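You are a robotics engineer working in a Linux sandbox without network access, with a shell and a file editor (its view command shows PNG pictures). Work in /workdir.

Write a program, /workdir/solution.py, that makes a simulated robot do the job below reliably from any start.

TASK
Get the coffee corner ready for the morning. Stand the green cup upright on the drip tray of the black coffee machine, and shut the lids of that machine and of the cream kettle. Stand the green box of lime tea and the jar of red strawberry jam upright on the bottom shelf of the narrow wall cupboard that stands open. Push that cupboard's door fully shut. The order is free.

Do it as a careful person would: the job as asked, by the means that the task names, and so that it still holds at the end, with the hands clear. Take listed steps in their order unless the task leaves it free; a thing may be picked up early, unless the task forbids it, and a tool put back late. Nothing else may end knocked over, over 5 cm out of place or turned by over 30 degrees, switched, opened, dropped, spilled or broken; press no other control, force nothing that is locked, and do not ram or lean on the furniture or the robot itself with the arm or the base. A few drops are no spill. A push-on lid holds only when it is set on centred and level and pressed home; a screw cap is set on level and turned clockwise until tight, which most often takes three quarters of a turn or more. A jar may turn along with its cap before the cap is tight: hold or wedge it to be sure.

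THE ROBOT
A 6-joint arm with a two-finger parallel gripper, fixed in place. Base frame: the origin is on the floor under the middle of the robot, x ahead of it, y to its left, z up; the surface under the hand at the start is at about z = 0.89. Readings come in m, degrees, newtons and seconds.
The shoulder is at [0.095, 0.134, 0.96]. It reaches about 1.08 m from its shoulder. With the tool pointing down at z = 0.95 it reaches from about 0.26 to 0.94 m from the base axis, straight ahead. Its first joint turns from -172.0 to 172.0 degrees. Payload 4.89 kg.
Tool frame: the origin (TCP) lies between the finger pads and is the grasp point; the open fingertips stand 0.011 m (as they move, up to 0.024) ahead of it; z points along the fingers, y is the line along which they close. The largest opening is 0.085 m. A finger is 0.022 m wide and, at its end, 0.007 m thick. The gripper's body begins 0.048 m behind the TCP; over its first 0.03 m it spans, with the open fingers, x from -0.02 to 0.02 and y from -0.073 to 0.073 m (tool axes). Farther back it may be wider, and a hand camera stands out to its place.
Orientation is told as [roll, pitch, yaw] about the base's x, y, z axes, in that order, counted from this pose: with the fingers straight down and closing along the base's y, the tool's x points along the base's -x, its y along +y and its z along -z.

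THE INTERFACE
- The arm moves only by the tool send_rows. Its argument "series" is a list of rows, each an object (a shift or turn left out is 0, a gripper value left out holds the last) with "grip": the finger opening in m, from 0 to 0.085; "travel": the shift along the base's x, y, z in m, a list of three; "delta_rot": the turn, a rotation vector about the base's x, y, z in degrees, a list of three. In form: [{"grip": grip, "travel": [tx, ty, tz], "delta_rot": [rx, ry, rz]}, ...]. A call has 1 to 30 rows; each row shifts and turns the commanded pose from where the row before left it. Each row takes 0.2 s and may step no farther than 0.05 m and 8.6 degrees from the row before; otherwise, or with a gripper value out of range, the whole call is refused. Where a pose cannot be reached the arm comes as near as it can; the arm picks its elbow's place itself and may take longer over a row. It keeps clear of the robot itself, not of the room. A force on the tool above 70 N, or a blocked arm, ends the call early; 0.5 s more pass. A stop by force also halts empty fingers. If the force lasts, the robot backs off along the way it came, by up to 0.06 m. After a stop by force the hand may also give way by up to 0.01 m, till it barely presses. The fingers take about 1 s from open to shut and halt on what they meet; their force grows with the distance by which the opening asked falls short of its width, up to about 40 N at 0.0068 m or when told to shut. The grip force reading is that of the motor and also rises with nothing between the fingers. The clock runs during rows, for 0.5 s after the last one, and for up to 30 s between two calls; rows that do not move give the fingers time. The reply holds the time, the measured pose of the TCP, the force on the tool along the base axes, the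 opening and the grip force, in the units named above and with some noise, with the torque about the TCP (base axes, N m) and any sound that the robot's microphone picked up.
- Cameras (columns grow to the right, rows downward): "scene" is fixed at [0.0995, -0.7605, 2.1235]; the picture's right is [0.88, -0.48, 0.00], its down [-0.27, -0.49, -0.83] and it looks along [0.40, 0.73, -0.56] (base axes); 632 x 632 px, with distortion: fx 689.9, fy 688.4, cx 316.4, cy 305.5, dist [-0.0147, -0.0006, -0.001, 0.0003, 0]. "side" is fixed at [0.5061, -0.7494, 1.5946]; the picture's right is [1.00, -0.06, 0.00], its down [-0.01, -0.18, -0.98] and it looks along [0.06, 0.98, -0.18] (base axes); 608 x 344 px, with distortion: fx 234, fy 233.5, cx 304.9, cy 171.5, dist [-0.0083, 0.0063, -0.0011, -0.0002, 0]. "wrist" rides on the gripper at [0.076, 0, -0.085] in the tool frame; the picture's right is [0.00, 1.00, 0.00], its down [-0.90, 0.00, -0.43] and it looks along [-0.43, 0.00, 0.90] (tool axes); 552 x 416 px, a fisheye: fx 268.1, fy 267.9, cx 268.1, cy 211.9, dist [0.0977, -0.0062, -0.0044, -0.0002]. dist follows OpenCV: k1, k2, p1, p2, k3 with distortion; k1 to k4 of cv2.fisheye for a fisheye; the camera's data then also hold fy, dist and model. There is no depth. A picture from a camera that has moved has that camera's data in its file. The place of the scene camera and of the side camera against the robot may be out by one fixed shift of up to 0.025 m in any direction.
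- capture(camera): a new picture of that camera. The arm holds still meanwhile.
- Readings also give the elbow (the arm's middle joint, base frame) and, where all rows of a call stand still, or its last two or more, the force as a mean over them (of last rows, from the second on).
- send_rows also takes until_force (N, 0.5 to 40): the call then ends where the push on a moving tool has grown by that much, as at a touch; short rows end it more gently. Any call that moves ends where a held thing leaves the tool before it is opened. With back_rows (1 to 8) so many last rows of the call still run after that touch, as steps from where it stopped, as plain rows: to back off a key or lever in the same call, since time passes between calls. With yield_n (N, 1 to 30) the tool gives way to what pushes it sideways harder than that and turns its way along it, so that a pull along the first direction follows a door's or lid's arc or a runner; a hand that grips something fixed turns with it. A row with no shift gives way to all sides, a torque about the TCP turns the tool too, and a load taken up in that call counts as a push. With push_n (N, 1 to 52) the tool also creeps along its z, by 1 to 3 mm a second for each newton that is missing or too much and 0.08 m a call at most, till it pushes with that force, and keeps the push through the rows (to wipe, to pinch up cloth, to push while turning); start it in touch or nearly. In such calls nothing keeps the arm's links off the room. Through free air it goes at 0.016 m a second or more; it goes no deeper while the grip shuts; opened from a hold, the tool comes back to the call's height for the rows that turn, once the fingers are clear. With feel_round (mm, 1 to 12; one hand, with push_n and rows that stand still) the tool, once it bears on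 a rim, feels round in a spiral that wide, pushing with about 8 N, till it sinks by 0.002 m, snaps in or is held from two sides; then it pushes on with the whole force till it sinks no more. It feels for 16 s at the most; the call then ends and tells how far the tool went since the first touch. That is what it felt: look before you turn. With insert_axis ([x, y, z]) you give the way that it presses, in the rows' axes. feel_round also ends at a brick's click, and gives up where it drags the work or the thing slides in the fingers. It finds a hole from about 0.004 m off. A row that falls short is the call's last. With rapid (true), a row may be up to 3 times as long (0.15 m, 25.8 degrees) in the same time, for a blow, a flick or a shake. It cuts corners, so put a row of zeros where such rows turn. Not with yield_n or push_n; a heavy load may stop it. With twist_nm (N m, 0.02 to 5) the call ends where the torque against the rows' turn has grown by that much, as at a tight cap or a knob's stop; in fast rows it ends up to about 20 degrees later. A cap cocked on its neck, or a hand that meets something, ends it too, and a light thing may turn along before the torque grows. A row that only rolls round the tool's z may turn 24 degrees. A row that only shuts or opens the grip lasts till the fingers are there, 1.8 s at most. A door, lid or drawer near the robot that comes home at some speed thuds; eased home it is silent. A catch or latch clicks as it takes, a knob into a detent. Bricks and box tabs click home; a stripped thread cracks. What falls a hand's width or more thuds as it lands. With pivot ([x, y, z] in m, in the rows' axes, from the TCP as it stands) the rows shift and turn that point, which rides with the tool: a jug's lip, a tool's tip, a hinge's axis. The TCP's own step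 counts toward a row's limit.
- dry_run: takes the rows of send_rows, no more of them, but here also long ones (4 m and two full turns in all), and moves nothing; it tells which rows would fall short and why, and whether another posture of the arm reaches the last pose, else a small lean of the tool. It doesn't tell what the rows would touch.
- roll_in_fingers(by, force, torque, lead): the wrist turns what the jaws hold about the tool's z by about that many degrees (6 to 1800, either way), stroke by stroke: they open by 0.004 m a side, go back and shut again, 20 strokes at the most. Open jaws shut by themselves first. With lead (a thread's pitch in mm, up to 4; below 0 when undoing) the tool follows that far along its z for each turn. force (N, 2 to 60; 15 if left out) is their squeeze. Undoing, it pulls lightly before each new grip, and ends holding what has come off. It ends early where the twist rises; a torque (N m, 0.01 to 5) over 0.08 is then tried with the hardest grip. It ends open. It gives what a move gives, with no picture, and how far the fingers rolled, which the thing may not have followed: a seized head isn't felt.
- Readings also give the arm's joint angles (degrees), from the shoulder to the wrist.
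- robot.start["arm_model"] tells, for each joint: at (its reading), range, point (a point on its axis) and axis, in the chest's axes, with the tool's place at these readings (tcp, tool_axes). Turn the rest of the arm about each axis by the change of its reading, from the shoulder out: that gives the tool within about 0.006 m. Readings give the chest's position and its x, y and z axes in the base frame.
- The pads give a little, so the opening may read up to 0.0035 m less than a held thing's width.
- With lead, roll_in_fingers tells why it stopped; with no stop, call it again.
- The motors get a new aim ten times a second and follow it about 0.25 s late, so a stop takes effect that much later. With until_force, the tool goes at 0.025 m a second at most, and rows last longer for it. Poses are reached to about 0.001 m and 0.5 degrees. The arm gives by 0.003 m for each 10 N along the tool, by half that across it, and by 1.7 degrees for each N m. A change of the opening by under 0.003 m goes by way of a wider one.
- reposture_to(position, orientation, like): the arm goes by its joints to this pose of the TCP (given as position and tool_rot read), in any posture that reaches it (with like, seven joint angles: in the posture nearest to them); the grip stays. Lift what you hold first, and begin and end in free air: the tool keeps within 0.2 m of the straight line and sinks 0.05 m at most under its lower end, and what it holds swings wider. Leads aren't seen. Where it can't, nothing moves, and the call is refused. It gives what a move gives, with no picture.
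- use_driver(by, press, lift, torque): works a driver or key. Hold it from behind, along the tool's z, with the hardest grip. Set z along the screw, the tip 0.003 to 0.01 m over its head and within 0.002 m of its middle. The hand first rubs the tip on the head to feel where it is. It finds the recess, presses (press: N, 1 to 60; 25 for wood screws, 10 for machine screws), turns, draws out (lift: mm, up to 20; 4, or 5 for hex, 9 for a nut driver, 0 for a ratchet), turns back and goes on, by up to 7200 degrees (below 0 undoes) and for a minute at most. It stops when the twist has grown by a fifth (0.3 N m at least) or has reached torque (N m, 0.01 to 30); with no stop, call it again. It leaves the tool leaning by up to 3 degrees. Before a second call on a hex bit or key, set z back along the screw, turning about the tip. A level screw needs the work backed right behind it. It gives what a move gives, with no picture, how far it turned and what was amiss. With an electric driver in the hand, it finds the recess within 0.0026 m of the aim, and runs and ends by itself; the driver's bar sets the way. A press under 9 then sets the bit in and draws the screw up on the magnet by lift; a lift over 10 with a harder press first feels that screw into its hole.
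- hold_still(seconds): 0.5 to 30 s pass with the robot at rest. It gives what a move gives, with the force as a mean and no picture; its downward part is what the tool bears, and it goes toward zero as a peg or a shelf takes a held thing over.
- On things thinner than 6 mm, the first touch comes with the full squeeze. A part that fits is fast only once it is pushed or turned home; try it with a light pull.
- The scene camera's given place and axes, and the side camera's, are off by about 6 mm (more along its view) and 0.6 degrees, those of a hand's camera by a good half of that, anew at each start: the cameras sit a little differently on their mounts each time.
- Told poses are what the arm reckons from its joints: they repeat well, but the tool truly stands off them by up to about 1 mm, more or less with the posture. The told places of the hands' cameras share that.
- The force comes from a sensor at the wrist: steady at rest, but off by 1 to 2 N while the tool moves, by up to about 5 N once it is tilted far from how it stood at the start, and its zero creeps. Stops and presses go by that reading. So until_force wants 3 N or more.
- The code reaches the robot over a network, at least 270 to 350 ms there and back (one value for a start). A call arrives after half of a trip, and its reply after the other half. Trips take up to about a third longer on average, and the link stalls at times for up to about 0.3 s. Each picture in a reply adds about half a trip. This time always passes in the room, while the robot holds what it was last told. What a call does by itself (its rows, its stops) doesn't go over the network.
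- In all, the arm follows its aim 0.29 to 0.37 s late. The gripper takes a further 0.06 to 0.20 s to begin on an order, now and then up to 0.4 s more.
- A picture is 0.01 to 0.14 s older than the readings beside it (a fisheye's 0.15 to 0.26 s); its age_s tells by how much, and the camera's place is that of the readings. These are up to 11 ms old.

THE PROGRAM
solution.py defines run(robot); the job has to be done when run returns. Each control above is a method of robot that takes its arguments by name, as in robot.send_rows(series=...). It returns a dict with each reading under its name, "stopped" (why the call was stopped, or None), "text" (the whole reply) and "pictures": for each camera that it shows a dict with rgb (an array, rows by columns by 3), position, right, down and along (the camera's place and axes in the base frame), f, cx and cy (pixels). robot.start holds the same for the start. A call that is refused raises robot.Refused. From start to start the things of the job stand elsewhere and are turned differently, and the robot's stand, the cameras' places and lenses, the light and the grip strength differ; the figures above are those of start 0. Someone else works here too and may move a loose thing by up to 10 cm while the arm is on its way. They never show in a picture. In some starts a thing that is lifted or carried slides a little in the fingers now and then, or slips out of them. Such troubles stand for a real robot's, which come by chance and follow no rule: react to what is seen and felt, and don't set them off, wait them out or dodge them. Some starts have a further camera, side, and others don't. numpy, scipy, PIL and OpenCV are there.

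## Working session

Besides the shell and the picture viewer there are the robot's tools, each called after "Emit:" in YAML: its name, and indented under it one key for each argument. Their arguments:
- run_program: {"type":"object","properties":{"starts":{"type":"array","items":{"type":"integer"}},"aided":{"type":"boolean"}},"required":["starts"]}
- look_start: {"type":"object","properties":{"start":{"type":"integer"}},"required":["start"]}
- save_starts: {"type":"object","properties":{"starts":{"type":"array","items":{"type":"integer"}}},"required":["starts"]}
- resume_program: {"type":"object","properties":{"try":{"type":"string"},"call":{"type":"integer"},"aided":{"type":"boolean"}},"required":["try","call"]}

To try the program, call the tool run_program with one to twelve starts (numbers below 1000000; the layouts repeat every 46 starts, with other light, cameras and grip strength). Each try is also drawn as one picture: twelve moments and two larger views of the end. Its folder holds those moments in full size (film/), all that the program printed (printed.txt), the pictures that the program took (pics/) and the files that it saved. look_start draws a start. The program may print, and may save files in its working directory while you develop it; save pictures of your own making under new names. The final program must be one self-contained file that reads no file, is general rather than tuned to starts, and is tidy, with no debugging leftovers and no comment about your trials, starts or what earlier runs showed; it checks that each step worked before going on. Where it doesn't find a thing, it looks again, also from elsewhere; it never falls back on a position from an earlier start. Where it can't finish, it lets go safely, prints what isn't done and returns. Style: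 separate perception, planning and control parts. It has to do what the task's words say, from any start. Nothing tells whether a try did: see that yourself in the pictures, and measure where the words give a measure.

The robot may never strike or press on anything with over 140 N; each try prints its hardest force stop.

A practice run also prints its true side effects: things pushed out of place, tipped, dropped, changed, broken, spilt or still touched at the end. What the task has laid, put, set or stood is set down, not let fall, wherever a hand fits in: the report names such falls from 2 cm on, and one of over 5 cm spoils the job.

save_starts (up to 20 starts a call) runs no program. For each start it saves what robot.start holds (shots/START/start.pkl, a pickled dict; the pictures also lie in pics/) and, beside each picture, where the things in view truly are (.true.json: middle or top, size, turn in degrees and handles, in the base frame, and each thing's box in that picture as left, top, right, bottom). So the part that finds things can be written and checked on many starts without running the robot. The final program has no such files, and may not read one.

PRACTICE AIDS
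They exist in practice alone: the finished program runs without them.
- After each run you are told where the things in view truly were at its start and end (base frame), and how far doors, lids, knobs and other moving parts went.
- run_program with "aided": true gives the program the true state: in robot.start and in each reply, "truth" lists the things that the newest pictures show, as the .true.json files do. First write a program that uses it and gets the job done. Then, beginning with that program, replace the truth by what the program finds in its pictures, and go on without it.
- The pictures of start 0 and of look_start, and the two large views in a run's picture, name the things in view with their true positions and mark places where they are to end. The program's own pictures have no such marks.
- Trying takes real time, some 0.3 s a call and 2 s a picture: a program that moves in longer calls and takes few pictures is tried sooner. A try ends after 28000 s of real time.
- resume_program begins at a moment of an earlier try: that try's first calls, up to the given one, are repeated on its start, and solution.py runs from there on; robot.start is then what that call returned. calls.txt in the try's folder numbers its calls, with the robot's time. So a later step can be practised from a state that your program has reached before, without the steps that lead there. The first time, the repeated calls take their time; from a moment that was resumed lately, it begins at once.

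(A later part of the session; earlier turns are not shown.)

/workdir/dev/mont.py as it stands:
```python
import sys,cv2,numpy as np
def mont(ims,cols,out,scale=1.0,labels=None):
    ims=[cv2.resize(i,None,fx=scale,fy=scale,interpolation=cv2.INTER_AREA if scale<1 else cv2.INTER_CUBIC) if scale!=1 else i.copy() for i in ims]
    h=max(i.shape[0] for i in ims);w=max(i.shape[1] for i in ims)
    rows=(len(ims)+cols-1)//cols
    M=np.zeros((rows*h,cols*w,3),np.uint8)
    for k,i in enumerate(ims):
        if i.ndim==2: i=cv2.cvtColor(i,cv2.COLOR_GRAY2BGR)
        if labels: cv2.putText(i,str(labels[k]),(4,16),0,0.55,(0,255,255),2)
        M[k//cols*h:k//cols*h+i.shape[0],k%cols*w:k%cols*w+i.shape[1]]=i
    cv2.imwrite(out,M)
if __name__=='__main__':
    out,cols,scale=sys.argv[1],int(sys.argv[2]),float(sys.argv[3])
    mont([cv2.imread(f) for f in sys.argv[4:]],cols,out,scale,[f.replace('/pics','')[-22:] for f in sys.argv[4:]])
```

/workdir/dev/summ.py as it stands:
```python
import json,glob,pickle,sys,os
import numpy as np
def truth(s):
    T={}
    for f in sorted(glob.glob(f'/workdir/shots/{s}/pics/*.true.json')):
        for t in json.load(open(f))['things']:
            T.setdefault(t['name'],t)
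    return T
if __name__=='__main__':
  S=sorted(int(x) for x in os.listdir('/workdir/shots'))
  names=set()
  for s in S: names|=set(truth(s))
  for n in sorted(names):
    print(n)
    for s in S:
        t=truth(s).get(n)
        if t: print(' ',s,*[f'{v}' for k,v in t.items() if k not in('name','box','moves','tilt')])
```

View /workdir/view/a.png

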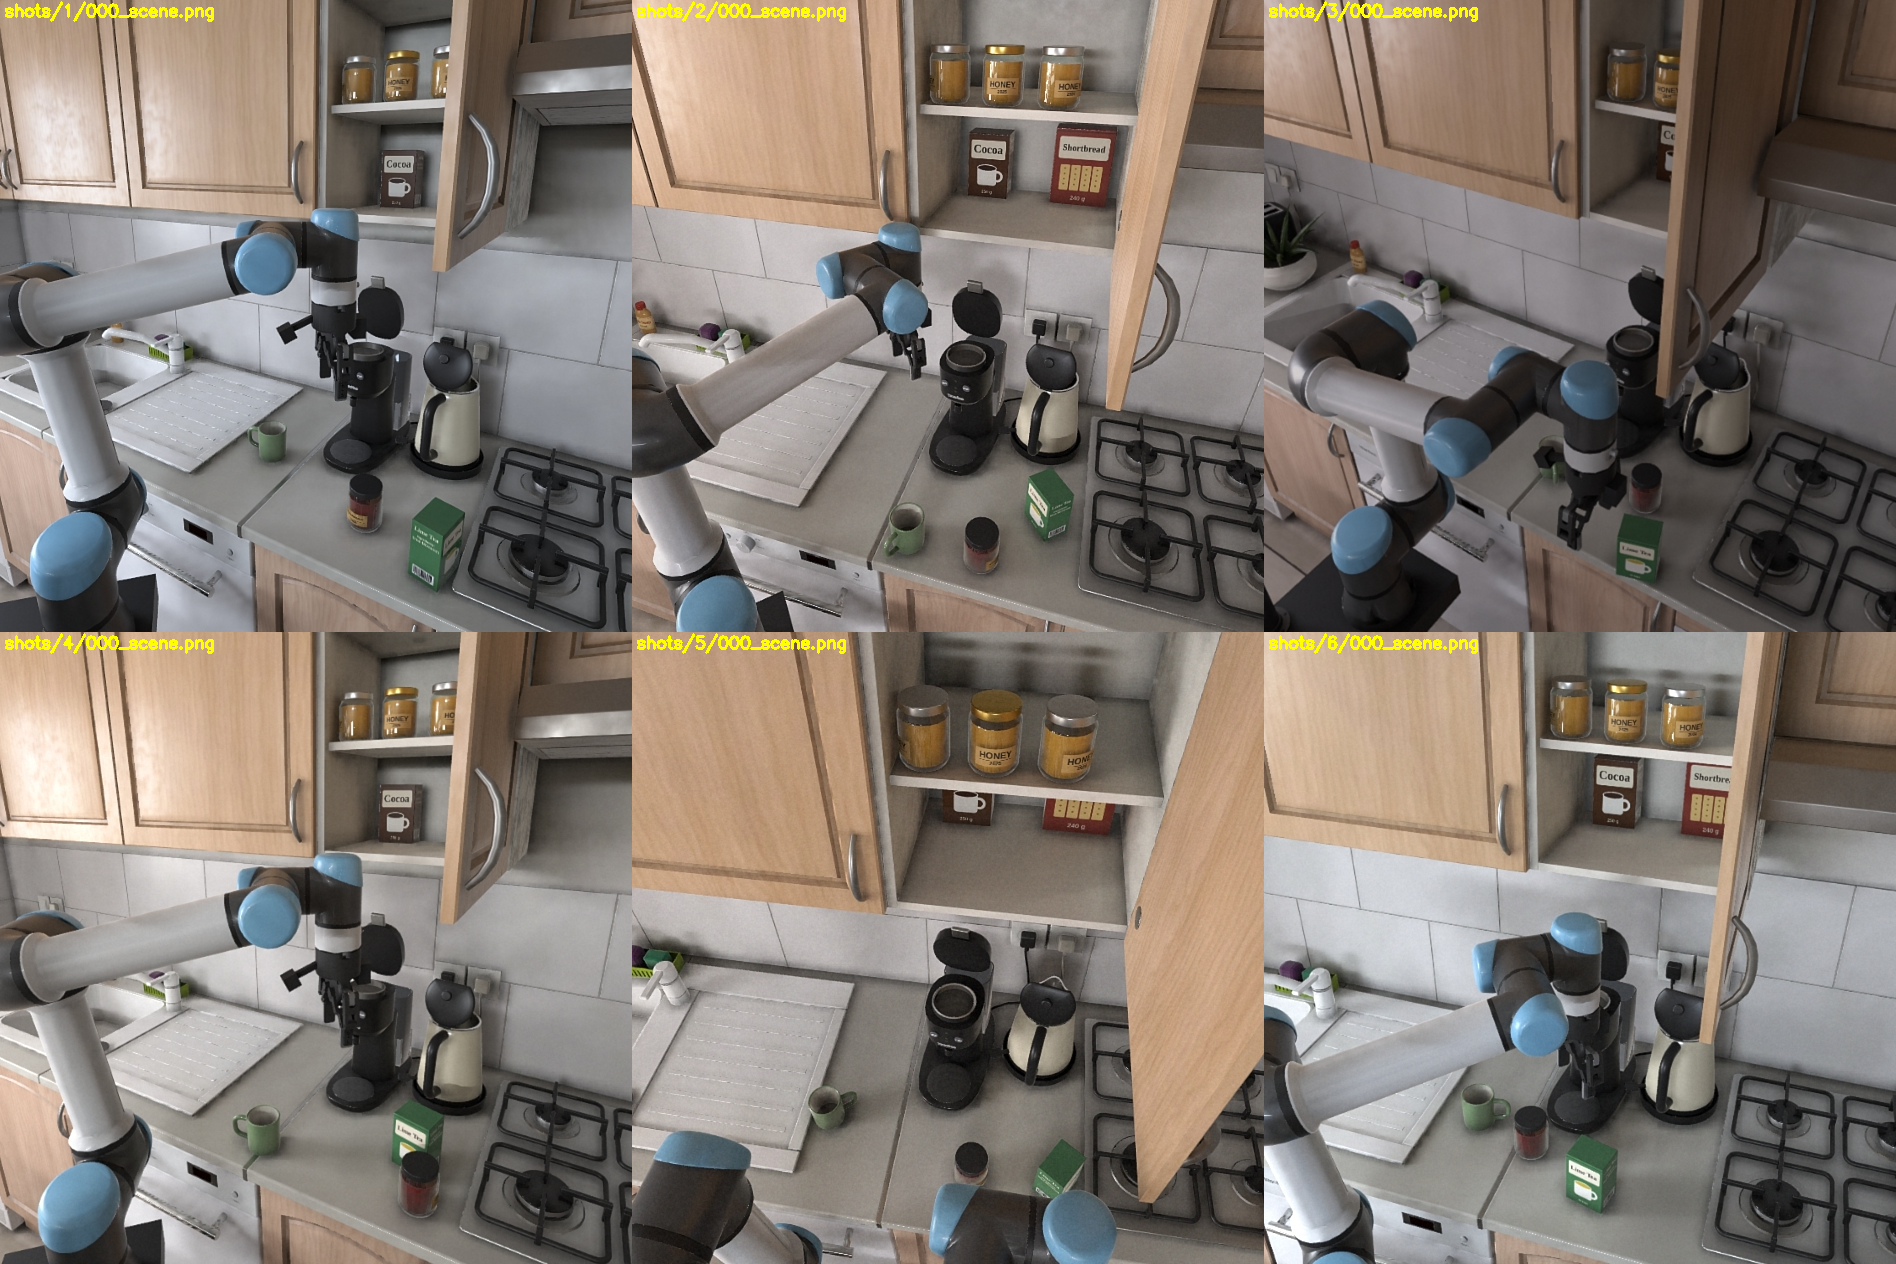

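View /workdir/view/b.png

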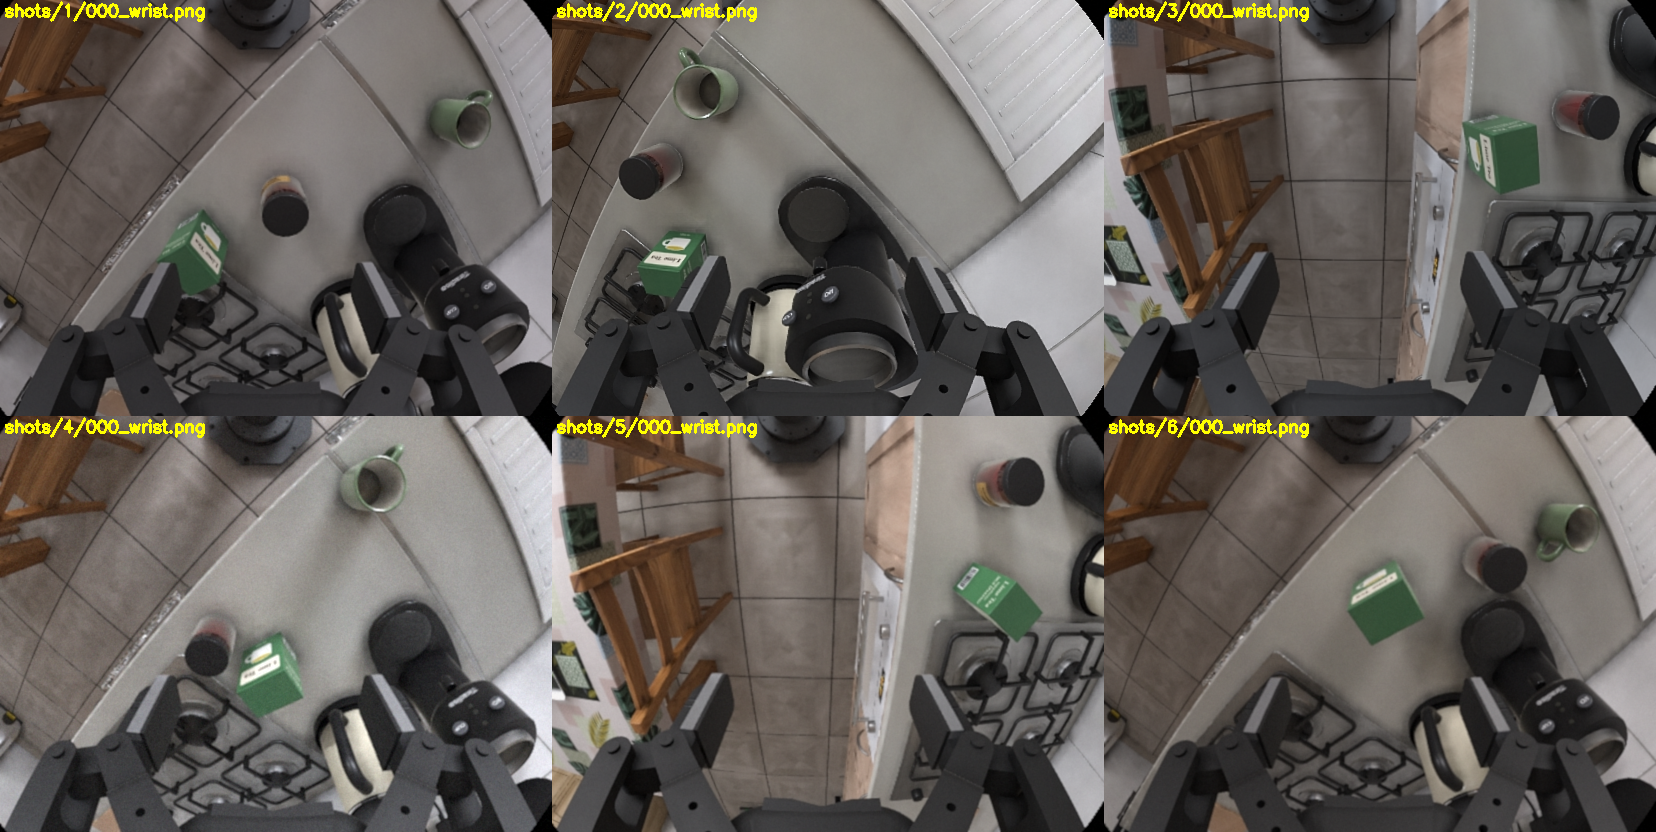

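Emit:
save_starts:
  starts: [20,21,22,23,24,25,26,27,28,29,30,31,32,33]

```text
shots/20: start.pkl, pics/000_scene.true.json, pics/000_wrist.true.json
shots/21: start.pkl, pics/000_scene.true.json, pics/000_wrist.true.json
shots/22: start.pkl, pics/000_scene.true.json, pics/000_wrist.true.json, pics/000_side.true.json
shots/23: start.pkl, pics/000_scene.true.json, pics/000_wrist.true.json
shots/24: start.pkl, pics/000_scene.true.json, pics/000_wrist.true.json, pics/000_side.true.json
shots/25: start.pkl, pics/000_scene.true.json, pics/000_wrist.true.json, pics/000_side.true.json
shots/26: start.pkl, pics/000_scene.true.json, pics/000_wrist.true.json
shots/27: start.pkl, pics/000_scene.true.json, pics/000_wrist.true.json
shots/28: start.pkl, pics/000_scene.true.json, pics/000_wrist.true.json, pics/000_side.true.json
shots/29: start.pkl, pics/000_scene.true.json, pics/000_wrist.true.json, pics/000_side.true.json
shots/30: start.pkl, pics/000_scene.true.json, pics/000_wrist.true.json, pics/000_side.true.json
shots/31: start.pkl, pics/000_scene.true.json, pics/000_wrist.true.json, pics/000_side.true.json
shots/32: start.pkl, pics/000_scene.true.json, pics/000_wrist.true.json
shots/33: start.pkl, pics/000_scene.true.json, pics/000_wrist.true.json
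```

```bash
cd /workdir; cat > dev/kf.py <<'E'
import sys; sys.path.insert(0,'/workdir/dev')
from summ import *
np.set_printoptions(precision=3,suppress=True,linewidth=200)
def frame(T):
    a=T['coffee brewer cup tray']['yaw']+6
    return np.array(T['narrow wall cupboard door']['pivot'][:2]),a
def tok(p,fr):
    o,a=fr;a=np.radians(a);R=np.array([[np.cos(a),-np.sin(a)],[np.sin(a),np.cos(a)]])
    p=np.array(p,float);p[:2]=R.T@(p[:2]-o);return p
if __name__=='__main__':
  S=sorted(int(x) for x in os.listdir('/workdir/shots'))
  for s in S:
    T=truth(s);fr=frame(T);d=pickle.load(open(f'shots/{s}/start.pkl','rb'))
    sc=d['pictures']['scene']
    g=lambda n:(tok(T[n]['centre'],fr)[:2],(T[n]['yaw']-fr[1]+180)%360-180) if n in T else (None,)
    print(s,fr[1],'base',tok([0,0],fr),d['chest position'][2],'tray',tok(T['coffee brewer cup tray']['top'],fr)[:2],'kl',tok(T['kettle lid']['pivot'],fr)[:2] if 'kettle lid' in T else None,'cup',*g('coffee cup'),'jar',g('jam jar')[0],'box',*g('lime tea box'))
  for s in S:
    T=truth(s);fr=frame(T);d=pickle.load(open(f'shots/{s}/start.pkl','rb'))
    sc=d['pictures']['scene'];w=d['pictures']['wrist']
    print(s,'tcp',tok(d['position'],fr),d['tool_rot'],d['joint angles'],'cam',tok(sc['position'],fr),sc['f'],sc['rgb'].shape[:2],w['f'],w['rgb'].shape[:2],w['model'],w['position']-d['position'],w['along'])
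E
python3 dev/kf.py
```

```text
0 -45.0 base [-0.598 -0.62 ] 0.96 tray [-0.301  0.023] kl [-0.105  0.087] cup [-0.475 -0.069] -98.0 jar [-0.356 -0.121] box [-0.228 -0.232] -143.0
1 -45.0 base [-0.548 -0.62 ] 0.96 tray [-0.301  0.023] kl [-0.105  0.087] cup [-0.495 -0.066] -173.0 jar [-0.18  -0.162] box [-0.022 -0.209] -103.0
2 -45.0 base [-0.598 -0.57 ] 0.9599 tray [-0.301  0.023] kl [-0.106  0.088] cup [-0.341 -0.25 ] -110.0 jar [-0.178 -0.232] box [-0.062 -0.105] -49.0
3 0.0 base [-0.598 -0.57 ] 0.9599 tray [-0.301  0.023] kl [-0.106  0.087] cup [-0.368 -0.157] -52.0 jar [-0.152 -0.116] box [-0.086 -0.27 ] -164.0
4 -45.0 base [-0.548 -0.62 ] 0.9599 tray [-0.301  0.023] kl [-0.105  0.087] cup [-0.416 -0.231] -166.0 jar [-0.062 -0.219] box [-0.096 -0.12 ] 166.0
5 0.0 base [-0.598 -0.57 ] 0.9599 tray [-0.301  0.023] kl [-0.106  0.087] cup [-0.543 -0.08 ] 33.0 jar [-0.223 -0.174] box [-0.044 -0.168] 57.0
6 -45.0 base [-0.548 -0.62 ] 0.96 tray [-0.301  0.023] kl [-0.105  0.087] cup [-0.483 -0.059] 10.0 jar [-0.363 -0.105] box [-0.209 -0.182] -14.0
7 -45.0 base [-0.499 -0.62 ] 0.96 tray [-0.301  0.023] kl [-0.107  0.087] cup [-0.368 -0.241] -13.0 jar [-0.433 -0.119] box [-0.145 -0.18 ] -156.0
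8 -45.0 base [-0.598 -0.62 ] 0.96 tray [-0.301  0.023] kl [-0.105  0.087] cup [-0.317 -0.148] -126.0 jar [-0.202 -0.179] box [-0.03  -0.078] 101.0
9 -45.0 base [-0.548 -0.62 ] 0.9599 tray [-0.301  0.023] kl [-0.105  0.087] cup [-0.496 -0.049] 46.0 jar [-0.405 -0.213] box [-0.024 -0.238] -45.0
10 -45.0 base [-0.648 -0.62 ] 0.96 tray [-0.301  0.023] kl [-0.105  0.087] cup [-0.528 -0.152] -168.0 jar [-0.298 -0.211] box [-0.069 -0.18 ] 8.0
11 -45.0 base [-0.499 -0.62 ] 0.96 tray [-0.301  0.023] kl [-0.107  0.087] cup [-0.513 -0.229] -156.0 jar [-0.25  -0.203] box [-0.065 -0.267] 157.0
12 -45.0 base [-0.548 -0.62 ] 0.9601 tray [-0.301  0.023] kl [-0.105  0.087] cup [-0.359 -0.124] -99.0 jar [-0.157 -0.105] box [-0.025 -0.163] -103.0
13 -45.0 base [-0.499 -0.62 ] 0.96 tray [-0.301  0.023] kl [-0.107  0.087] cup [-0.554 -0.071] -117.0 jar [-0.298 -0.232] box [-0.071 -0.099] 91.0
14 0.0 base [-0.598 -0.57 ] 0.9598 tray [-0.301  0.023] kl None cup [-0.48  -0.062] 141.0 jar [-0.325 -0.164] box [-0.072 -0.178] -79.0
15 -45.0 base [-0.499 -0.62 ] 0.9599 tray [-0.301  0.023] kl [-0.107  0.087] cup [-0.373 -0.136] -41.0 jar [-0.018 -0.232] box [-0.062 -0.082] -151.0
16 -45.0 base [-0.548 -0.62 ] 0.9601 tray [-0.301  0.023] kl [-0.105  0.087] cup [-0.496 -0.083] -62.0 jar [-0.273 -0.098] box [-0.048 -0.115] 129.0
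17 -45.0 base [-0.499 -0.62 ] 0.9601 tray [-0.301  0.023] kl [-0.107  0.087] cup [-0.55  -0.066] 42.0 jar [-0.196 -0.2  ] box [-0.054 -0.083] 32.0
18 -45.0 base [-0.598 -0.57 ] 0.96 tray [-0.301  0.023] kl [-0.106  0.088] cup [-0.5   -0.078] -58.0 jar [-0.345 -0.202] box [-0.024 -0.144] 73.0
19 -45.0 base [-0.498 -0.57 ] 0.96 tray [-0.301  0.023] kl [-0.105  0.087] cup [-0.419 -0.153] -4.0 jar [-0.269 -0.113] box [-0.119 -0.235] -80.0
20 -45.0 base [-0.548 -0.571] 0.9601 tray [-0.301  0.023] kl [-0.105  0.087] cup [-0.355 -0.123] -18.0 jar [-0.313 -0.25 ] box [-0.106 -0.232] -140.0
21 -45.0 base [-0.499 -0.62 ] 0.96 tray [-0.301  0.023] kl [-0.107  0.087] cup [-0.309 -0.158] -110.0 jar [-0.168 -0.173] box [-0.047 -0.126] -165.0
22 -45.0 base [-0.548 -0.62 ] 0.9599 tray [-0.301  0.023] kl [-0.105  0.087] cup [-0.564 -0.239] -94.0 jar [-0.054 -0.274] box [-0.186 -0.11 ] -89.0
23 0.0 base [-0.548 -0.57 ] 0.96 tray [-0.301  0.023] kl [-0.106  0.087] cup [-0.551 -0.112] -133.0 jar [-0.193 -0.213] box [-0.078 -0.089] -133.0
24 -45.0 base [-0.498 -0.57 ] 0.9601 tray [-0.301  0.023] kl [-0.105  0.087] cup [-0.384 -0.18 ] 155.0 jar [-0.183 -0.241] box [-0.206 -0.105] 150.0
25 -45.0 base [-0.598 -0.62 ] 0.96 tray [-0.301  0.023] kl [-0.105  0.087] cup [-0.509 -0.249] 7.0 jar [-0.293 -0.135] box [-0.057 -0.23 ] -115.0
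26 -45.0 base [-0.548 -0.62 ] 0.9599 tray [-0.301  0.023] kl [-0.105  0.087] cup [-0.523 -0.066] 26.0 jar [-0.29  -0.187] box [-0.113 -0.236] 157.0
27 -45.0 base [-0.548 -0.62 ] 0.9599 tray [-0.301  0.023] kl [-0.105  0.087] cup [-0.326 -0.142] 163.0 jar [-0.17  -0.206] box [-0.062 -0.069] 88.0
28 -45.0 base [-0.548 -0.62 ] 0.9599 tray [-0.301  0.023] kl [-0.105  0.087] cup [-0.506 -0.146] 163.0 jar [-0.268 -0.245] box [-0.13  -0.218] -97.0
29 -45.0 base [-0.598 -0.62 ] 0.9601 tray [-0.301  0.023] kl [-0.105  0.087] cup [-0.409 -0.168] -87.0 jar [-0.322 -0.264] box [-0.168 -0.254] -22.0
30 -45.0 base [-0.648 -0.62 ] 0.9599 tray [-0.301  0.023] kl [-0.105  0.087] cup [-0.499 -0.17 ] 89.0 jar [-0.394 -0.255] box [-0.076 -0.17 ] -20.0
31 -45.0 base [-0.598 -0.57 ] 0.9601 tray [-0.301  0.023] kl [-0.106  0.088] cup [-0.477 -0.154] 104.0 jar [-0.204 -0.201] box [-0.09  -0.206] -91.0
32 0.0 base [-0.598 -0.57 ] 0.9598 tray [-0.301  0.023] kl [-0.106  0.087] cup [-0.495 -0.076] 79.0 jar [-0.364 -0.115] box [-0.093 -0.18 ] -123.0
33 -45.0 base [-0.548 -0.62 ] 0.9601 tray [-0.301  0.023] kl [-0.105  0.087] cup [-0.407 -0.149] 104.0 jar [-0.067 -0.062] box [-0.296 -0.15 ] 135.0
0 tcp [-0.263 -0.251  1.23 ] [0.0, 0.0, 0.0] [-14.6, -8.7, 0.0, 85.2, 76.5, 90.0, -14.6] cam [ 0.011 -1.088  2.123] 689.9 (632, 632) 268.1 (416, 552) fisheye [-0.076  0.001  0.084] [ 0.431  0.001 -0.902]
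1 tcp [-0.221 -0.24   1.23 ] [0.0, 0.0, 0.0] [-12.8, -8.1, 0.0, 84.8, 76.6, 90.0, -12.8] cam [ 0.127 -0.89   1.6  ] 465.6 (632, 632) 268.1 (416, 552) fisheye [-0.077 -0.001  0.085] [ 0.431 -0.003 -0.902]
2 tcp [-0.388 -0.064  1.23 ] [0.0, -0.1, -0.1] [9.4, -1.1, 0.0, 78.3, 77.3, 90.0, 9.5] cam [-0.048 -0.854  1.868] 503.3 (632, 632) 268.1 (416, 552) fisheye [-0.077  0.001  0.085] [ 0.432  0.001 -0.902]
3 tcp [-0.087 -0.454  1.229] [0.1, 0.0, 0.0] [-2.3, -4.9, 0.0, 82.0, 77.1, 89.9, -2.4] cam [ 0.273 -1.024  2.092] 664.7 (632, 632) 268.1 (416, 552) fisheye [-0.077 -0.001  0.085] [ 0.432  0.003 -0.902]
4 tcp [-0.217 -0.246  1.23 ] [0.0, 0.0, 0.0] [-13.8, -8.5, 0.0, 85.0, 76.6, 90.0, -13.8] cam [ 0.097 -0.919  1.637] 476.1 (632, 632) 268.1 (416, 552) fisheye [-0.077 -0.001  0.085] [ 0.432  0.002 -0.902]
5 tcp [-0.087 -0.444  1.23 ] [0.0, 0.0, 0.0] [-1.1, -4.5, 0.0, 81.5, 77.1, 90.0, -1.0] cam [-0.183 -0.638  2.175] 593.4 (632, 632) 268.1 (416, 552) fisheye [-0.077 -0.001  0.085] [ 0.429  0.002 -0.903]
6 tcp [-0.23  -0.226  1.23 ] [0.1, 0.1, 0.0] [-10.5, -7.4, 0.0, 84.1, 76.6, 90.0, -10.5] cam [ 0.051 -1.126  2.047] 713.6 (632, 632) 268.1 (416, 552) fisheye [-0.077  0.001  0.085] [ 0.429 -0.    -0.903]
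7 tcp [-0.193 -0.208  1.23 ] [0.0, 0.0, 0.0] [-7.6, -6.5, 0.0, 83.4, 76.8, 90.0, -7.6] cam [-0.857 -0.213  2.067] 503.8 (632, 632) 268.1 (416, 552) fisheye [-0.077  0.001  0.085] [ 0.431  0.001 -0.903]
8 tcp [-0.477 -0.21   1.23 ] [0.0, 0.0, 0.0] [12.1, -17.3, 0.0, 91.7, 74.4, 90.0, 12.1] cam [-0.105 -1.015  1.675] 282.9 (632, 632) 268.1 (416, 552) fisheye [-0.077 -0.001  0.085] [ 0.431 -0.002 -0.903]
9 tcp [-0.225 -0.233  1.23 ] [0.0, 0.0, 0.0] [-11.7, -7.8, 0.0, 84.5, 76.6, 90.0, -11.7] cam [ 0.558 -0.485  1.565] 401.4 (632, 632) 268.1 (416, 552) fisheye [-0.077  0.001  0.085] [ 0.431 -0.001 -0.902]
10 tcp [-0.443 -0.111  1.23 ] [0.0, 0.0, 0.0] [10.0, -0.9, 0.0, 78.1, 77.2, 90.0, 10.0] cam [-0.065 -0.936  1.7  ] 502.2 (632, 632) 268.1 (416, 552) fisheye [-0.077 -0.001  0.085] [ 0.43   0.    -0.903]
11 tcp [-0.188 -0.215  1.23 ] [0.0, 0.0, 0.0] [-8.8, -6.9, 0.0, 83.7, 76.8, 90.0, -8.7] cam [ 0.105 -0.903  1.824] 337.4 (632, 632) 268.1 (416, 552) fisheye [-0.078  0.     0.085] [ 0.432  0.    -0.902]
12 tcp [-0.219 -0.244  1.23 ] [0.0, 0.0, 0.0] [-13.4, -8.3, 0.0, 84.9, 76.6, 90.0, -13.4] cam [-0.025 -0.71   2.012] 510.8 (632, 632) 268.1 (416, 552) fisheye [-0.077  0.001  0.085] [ 0.429 -0.001 -0.903]
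13 tcp [-0.194 -0.207  1.23 ] [0.0, 0.0, 0.0] [-7.4, -6.5, 0.0, 83.3, 76.8, 90.0, -7.4] cam [ 0.107 -0.898  1.671] 280.0 (632, 632) 268.1 (416, 552) fisheye [-0.077  0.     0.084] [ 0.431  0.001 -0.902]
14 tcp [-0.087 -0.442  1.23 ] [0.0, 0.0, 0.0] [-0.8, -4.4, 0.0, 81.4, 77.0, 90.0, -0.8] cam [-0.368 -1.198  1.824] 333.9 (632, 632) 268.1 (416, 552) fisheye [-0.077  0.001  0.084] [ 0.43   0.001 -0.903]
15 tcp [-0.182 -0.223  1.23 ] [-0.3, -0.1, 0.2] [-9.9, -7.3, 0.0, 84.0, 76.8, 90.3, -10.0] cam [-0.794 -0.223  1.664] 267.2 (632, 632) 268.1 (416, 552) fisheye [-0.077  0.001  0.085] [ 0.432 -0.004 -0.902]
16 tcp [-0.225 -0.233  1.229] [0.0, 0.0, -0.1] [-11.7, -7.8, 0.0, 84.5, 76.7, 90.0, -11.6] cam [ 0.452 -1.5    1.913] 862.2 (632, 632) 268.1 (416, 552) fisheye [-0.076  0.001  0.085] [ 0.429 -0.002 -0.903]
17 tcp [-0.192 -0.21   1.23 ] [0.0, 0.0, 0.0] [-7.9, -6.7, 0.0, 83.5, 76.8, 90.0, -7.9] cam [-0.795 -0.224  1.663] 306.2 (632, 632) 268.1 (416, 552) fisheye [-0.076  0.001  0.085] [ 0.43  -0.001 -0.903]
18 tcp [-0.474 -0.163  1.229] [0.0, 0.0, 0.0] [11.3, -17.6, 0.0, 91.8, 74.3, 90.0, 11.3] cam [ 0.055 -0.883  1.724] 498.0 (632, 632) 268.1 (416, 552) fisheye [-0.077 -0.     0.085] [ 0.431 -0.    -0.902]
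19 tcp [-0.181 -0.174  1.23 ] [0.0, 0.0, 0.0] [-10.3, -7.4, 0.0, 84.1, 76.7, 90.0, -10.3] cam [ 0.116 -0.846  1.671] 301.5 (632, 632) 268.1 (416, 552) fisheye [-0.077 -0.001  0.085] [ 0.43   0.    -0.903]
20 tcp [-0.212 -0.205  1.23 ] [0.0, 0.0, 0.0] [-15.1, -8.9, 0.0, 85.4, 76.5, 90.0, -15.1] cam [-0.048 -0.749  1.821] 266.2 (632, 632) 268.1 (416, 552) fisheye [-0.077  0.     0.085] [ 0.429 -0.    -0.903]
21 tcp [-0.184 -0.221  1.229] [0.0, 0.0, 0.0] [-9.7, -7.2, 0.0, 84.0, 76.7, 90.0, -9.8] cam [ 0.575 -0.519  1.552] 436.1 (632, 632) 268.1 (416, 552) fisheye [-0.076  0.     0.085] [ 0.429  0.001 -0.903]
22 tcp [-0.221 -0.239  1.23 ] [0.0, 0.0, 0.0] [-12.7, -8.1, 0.0, 84.7, 76.6, 90.0, -12.7] cam [ 0.291 -1.073  2.014] 640.7 (632, 632) 268.1 (416, 552) fisheye [-0.076 -0.     0.085] [ 0.432 -0.001 -0.902]
23 tcp [-0.167 -0.42   1.23 ] [0.0, -0.1, 0.2] [2.9, -20.2, 0.0, 93.5, 73.4, 90.0, 2.8] cam [ 0.352 -1.149  1.762] 669.0 (632, 632) 268.1 (416, 552) fisheye [-0.078 -0.001  0.085] [ 0.431  0.002 -0.903]
24 tcp [-0.179 -0.177  1.23 ] [0.0, -0.1, -0.1] [-10.8, -7.5, 0.0, 84.2, 76.7, 90.0, -10.7] cam [-0.899 -0.231  2.025] 503.9 (632, 632) 268.1 (416, 552) fisheye [-0.077 -0.001  0.084] [ 0.432 -0.    -0.902]
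25 tcp [-0.258 -0.261  1.23 ] [-0.1, -0.1, 0.3] [-16.1, -9.2, 0.0, 85.6, 76.5, 90.1, -16.4] cam [-0.094 -0.811  1.987] 512.8 (632, 632) 268.1 (416, 552) fisheye [-0.077 -0.001  0.084] [ 0.433 -0.    -0.901]
26 tcp [-0.226 -0.233  1.23 ] [0.0, -0.1, 0.0] [-11.6, -7.8, 0.0, 84.5, 76.7, 90.0, -11.6] cam [ 0.129 -1.24   1.752] 657.3 (632, 632) 268.1 (416, 552) fisheye [-0.076  0.     0.085] [ 0.43  -0.    -0.903]
27 tcp [-0.218 -0.244  1.229] [0.0, 0.0, 0.0] [-13.4, -8.4, 0.0, 84.9, 76.6, 90.0, -13.4] cam [-0.067 -1.019  1.831] 269.2 (632, 632) 268.1 (416, 552) fisheye [-0.077 -0.001  0.085] [ 0.43  -0.    -0.903]
28 tcp [-0.223 -0.237  1.23 ] [0.0, 0.0, -0.1] [-12.2, -8.0, 0.0, 84.6, 76.6, 90.0, -12.2] cam [ 0.316 -1.155  1.753] 649.0 (632, 632) 268.1 (416, 552) fisheye [-0.077  0.001  0.085] [ 0.43  -0.002 -0.903]
29 tcp [-0.257 -0.262  1.23 ] [0.0, 0.0, 0.0] [-16.2, -9.2, 0.0, 85.7, 76.4, 90.0, -16.2] cam [ 0.065 -1.072  2.111] 669.3 (632, 632) 268.1 (416, 552) fisheye [-0.078  0.     0.085] [ 0.43  -0.    -0.903]
30 tcp [-0.518 -0.216  1.23 ] [0.1, 0.0, 0.0] [10.1, -17.9, 0.0, 92.1, 74.2, 89.9, 10.2] cam [-0.152 -0.65   2.135] 543.5 (632, 632) 268.1 (416, 552) fisheye [-0.077  0.     0.085] [ 0.429  0.002 -0.903]
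31 tcp [-0.469 -0.166  1.229] [0.0, 0.1, -0.1] [10.3, -17.8, 0.0, 92.1, 74.2, 89.9, 10.4] cam [-0.115 -0.736  2.036] 520.8 (632, 632) 268.1 (416, 552) fisheye [-0.077 -0.001  0.085] [ 0.428 -0.003 -0.904]
32 tcp [-0.087 -0.438  1.23 ] [0.0, 0.0, 0.0] [-0.3, -4.2, 0.0, 81.3, 77.0, 90.0, -0.3] cam [-0.187 -0.665  2.139] 597.1 (632, 632) 268.1 (416, 552) fisheye [-0.077 -0.001  0.085] [ 0.43   0.001 -0.903]
33 tcp [-0.223 -0.236  1.23 ] [0.0, 0.0, 0.0] [-12.1, -8.0, 0.0, 84.6, 76.6, 90.0, -12.1] cam [-0.052 -1.016  1.67 ] 334.6 (632, 632) 268.1 (416, 552) fisheye [-0.078  0.     0.085] [ 0.43   0.001 -0.903]
```

```bash
cd /workdir; python3 dev/mont.py view/a.png 3 1 shots/{7,9,15,16,20,21}/pics/000_scene.png; python3 - <<'E'
import cv2,sys
sys.path.insert(0,'dev')
from mont import mont
a=cv2.imread('shots/2/pics/000_scene.png')[260:590,230:480]
b=cv2.imread('shots/1/pics/000_scene.png')[260:590,240:490]
mont([a,b],2,'view/b.png',3)
E
```

```text
(no output)
```

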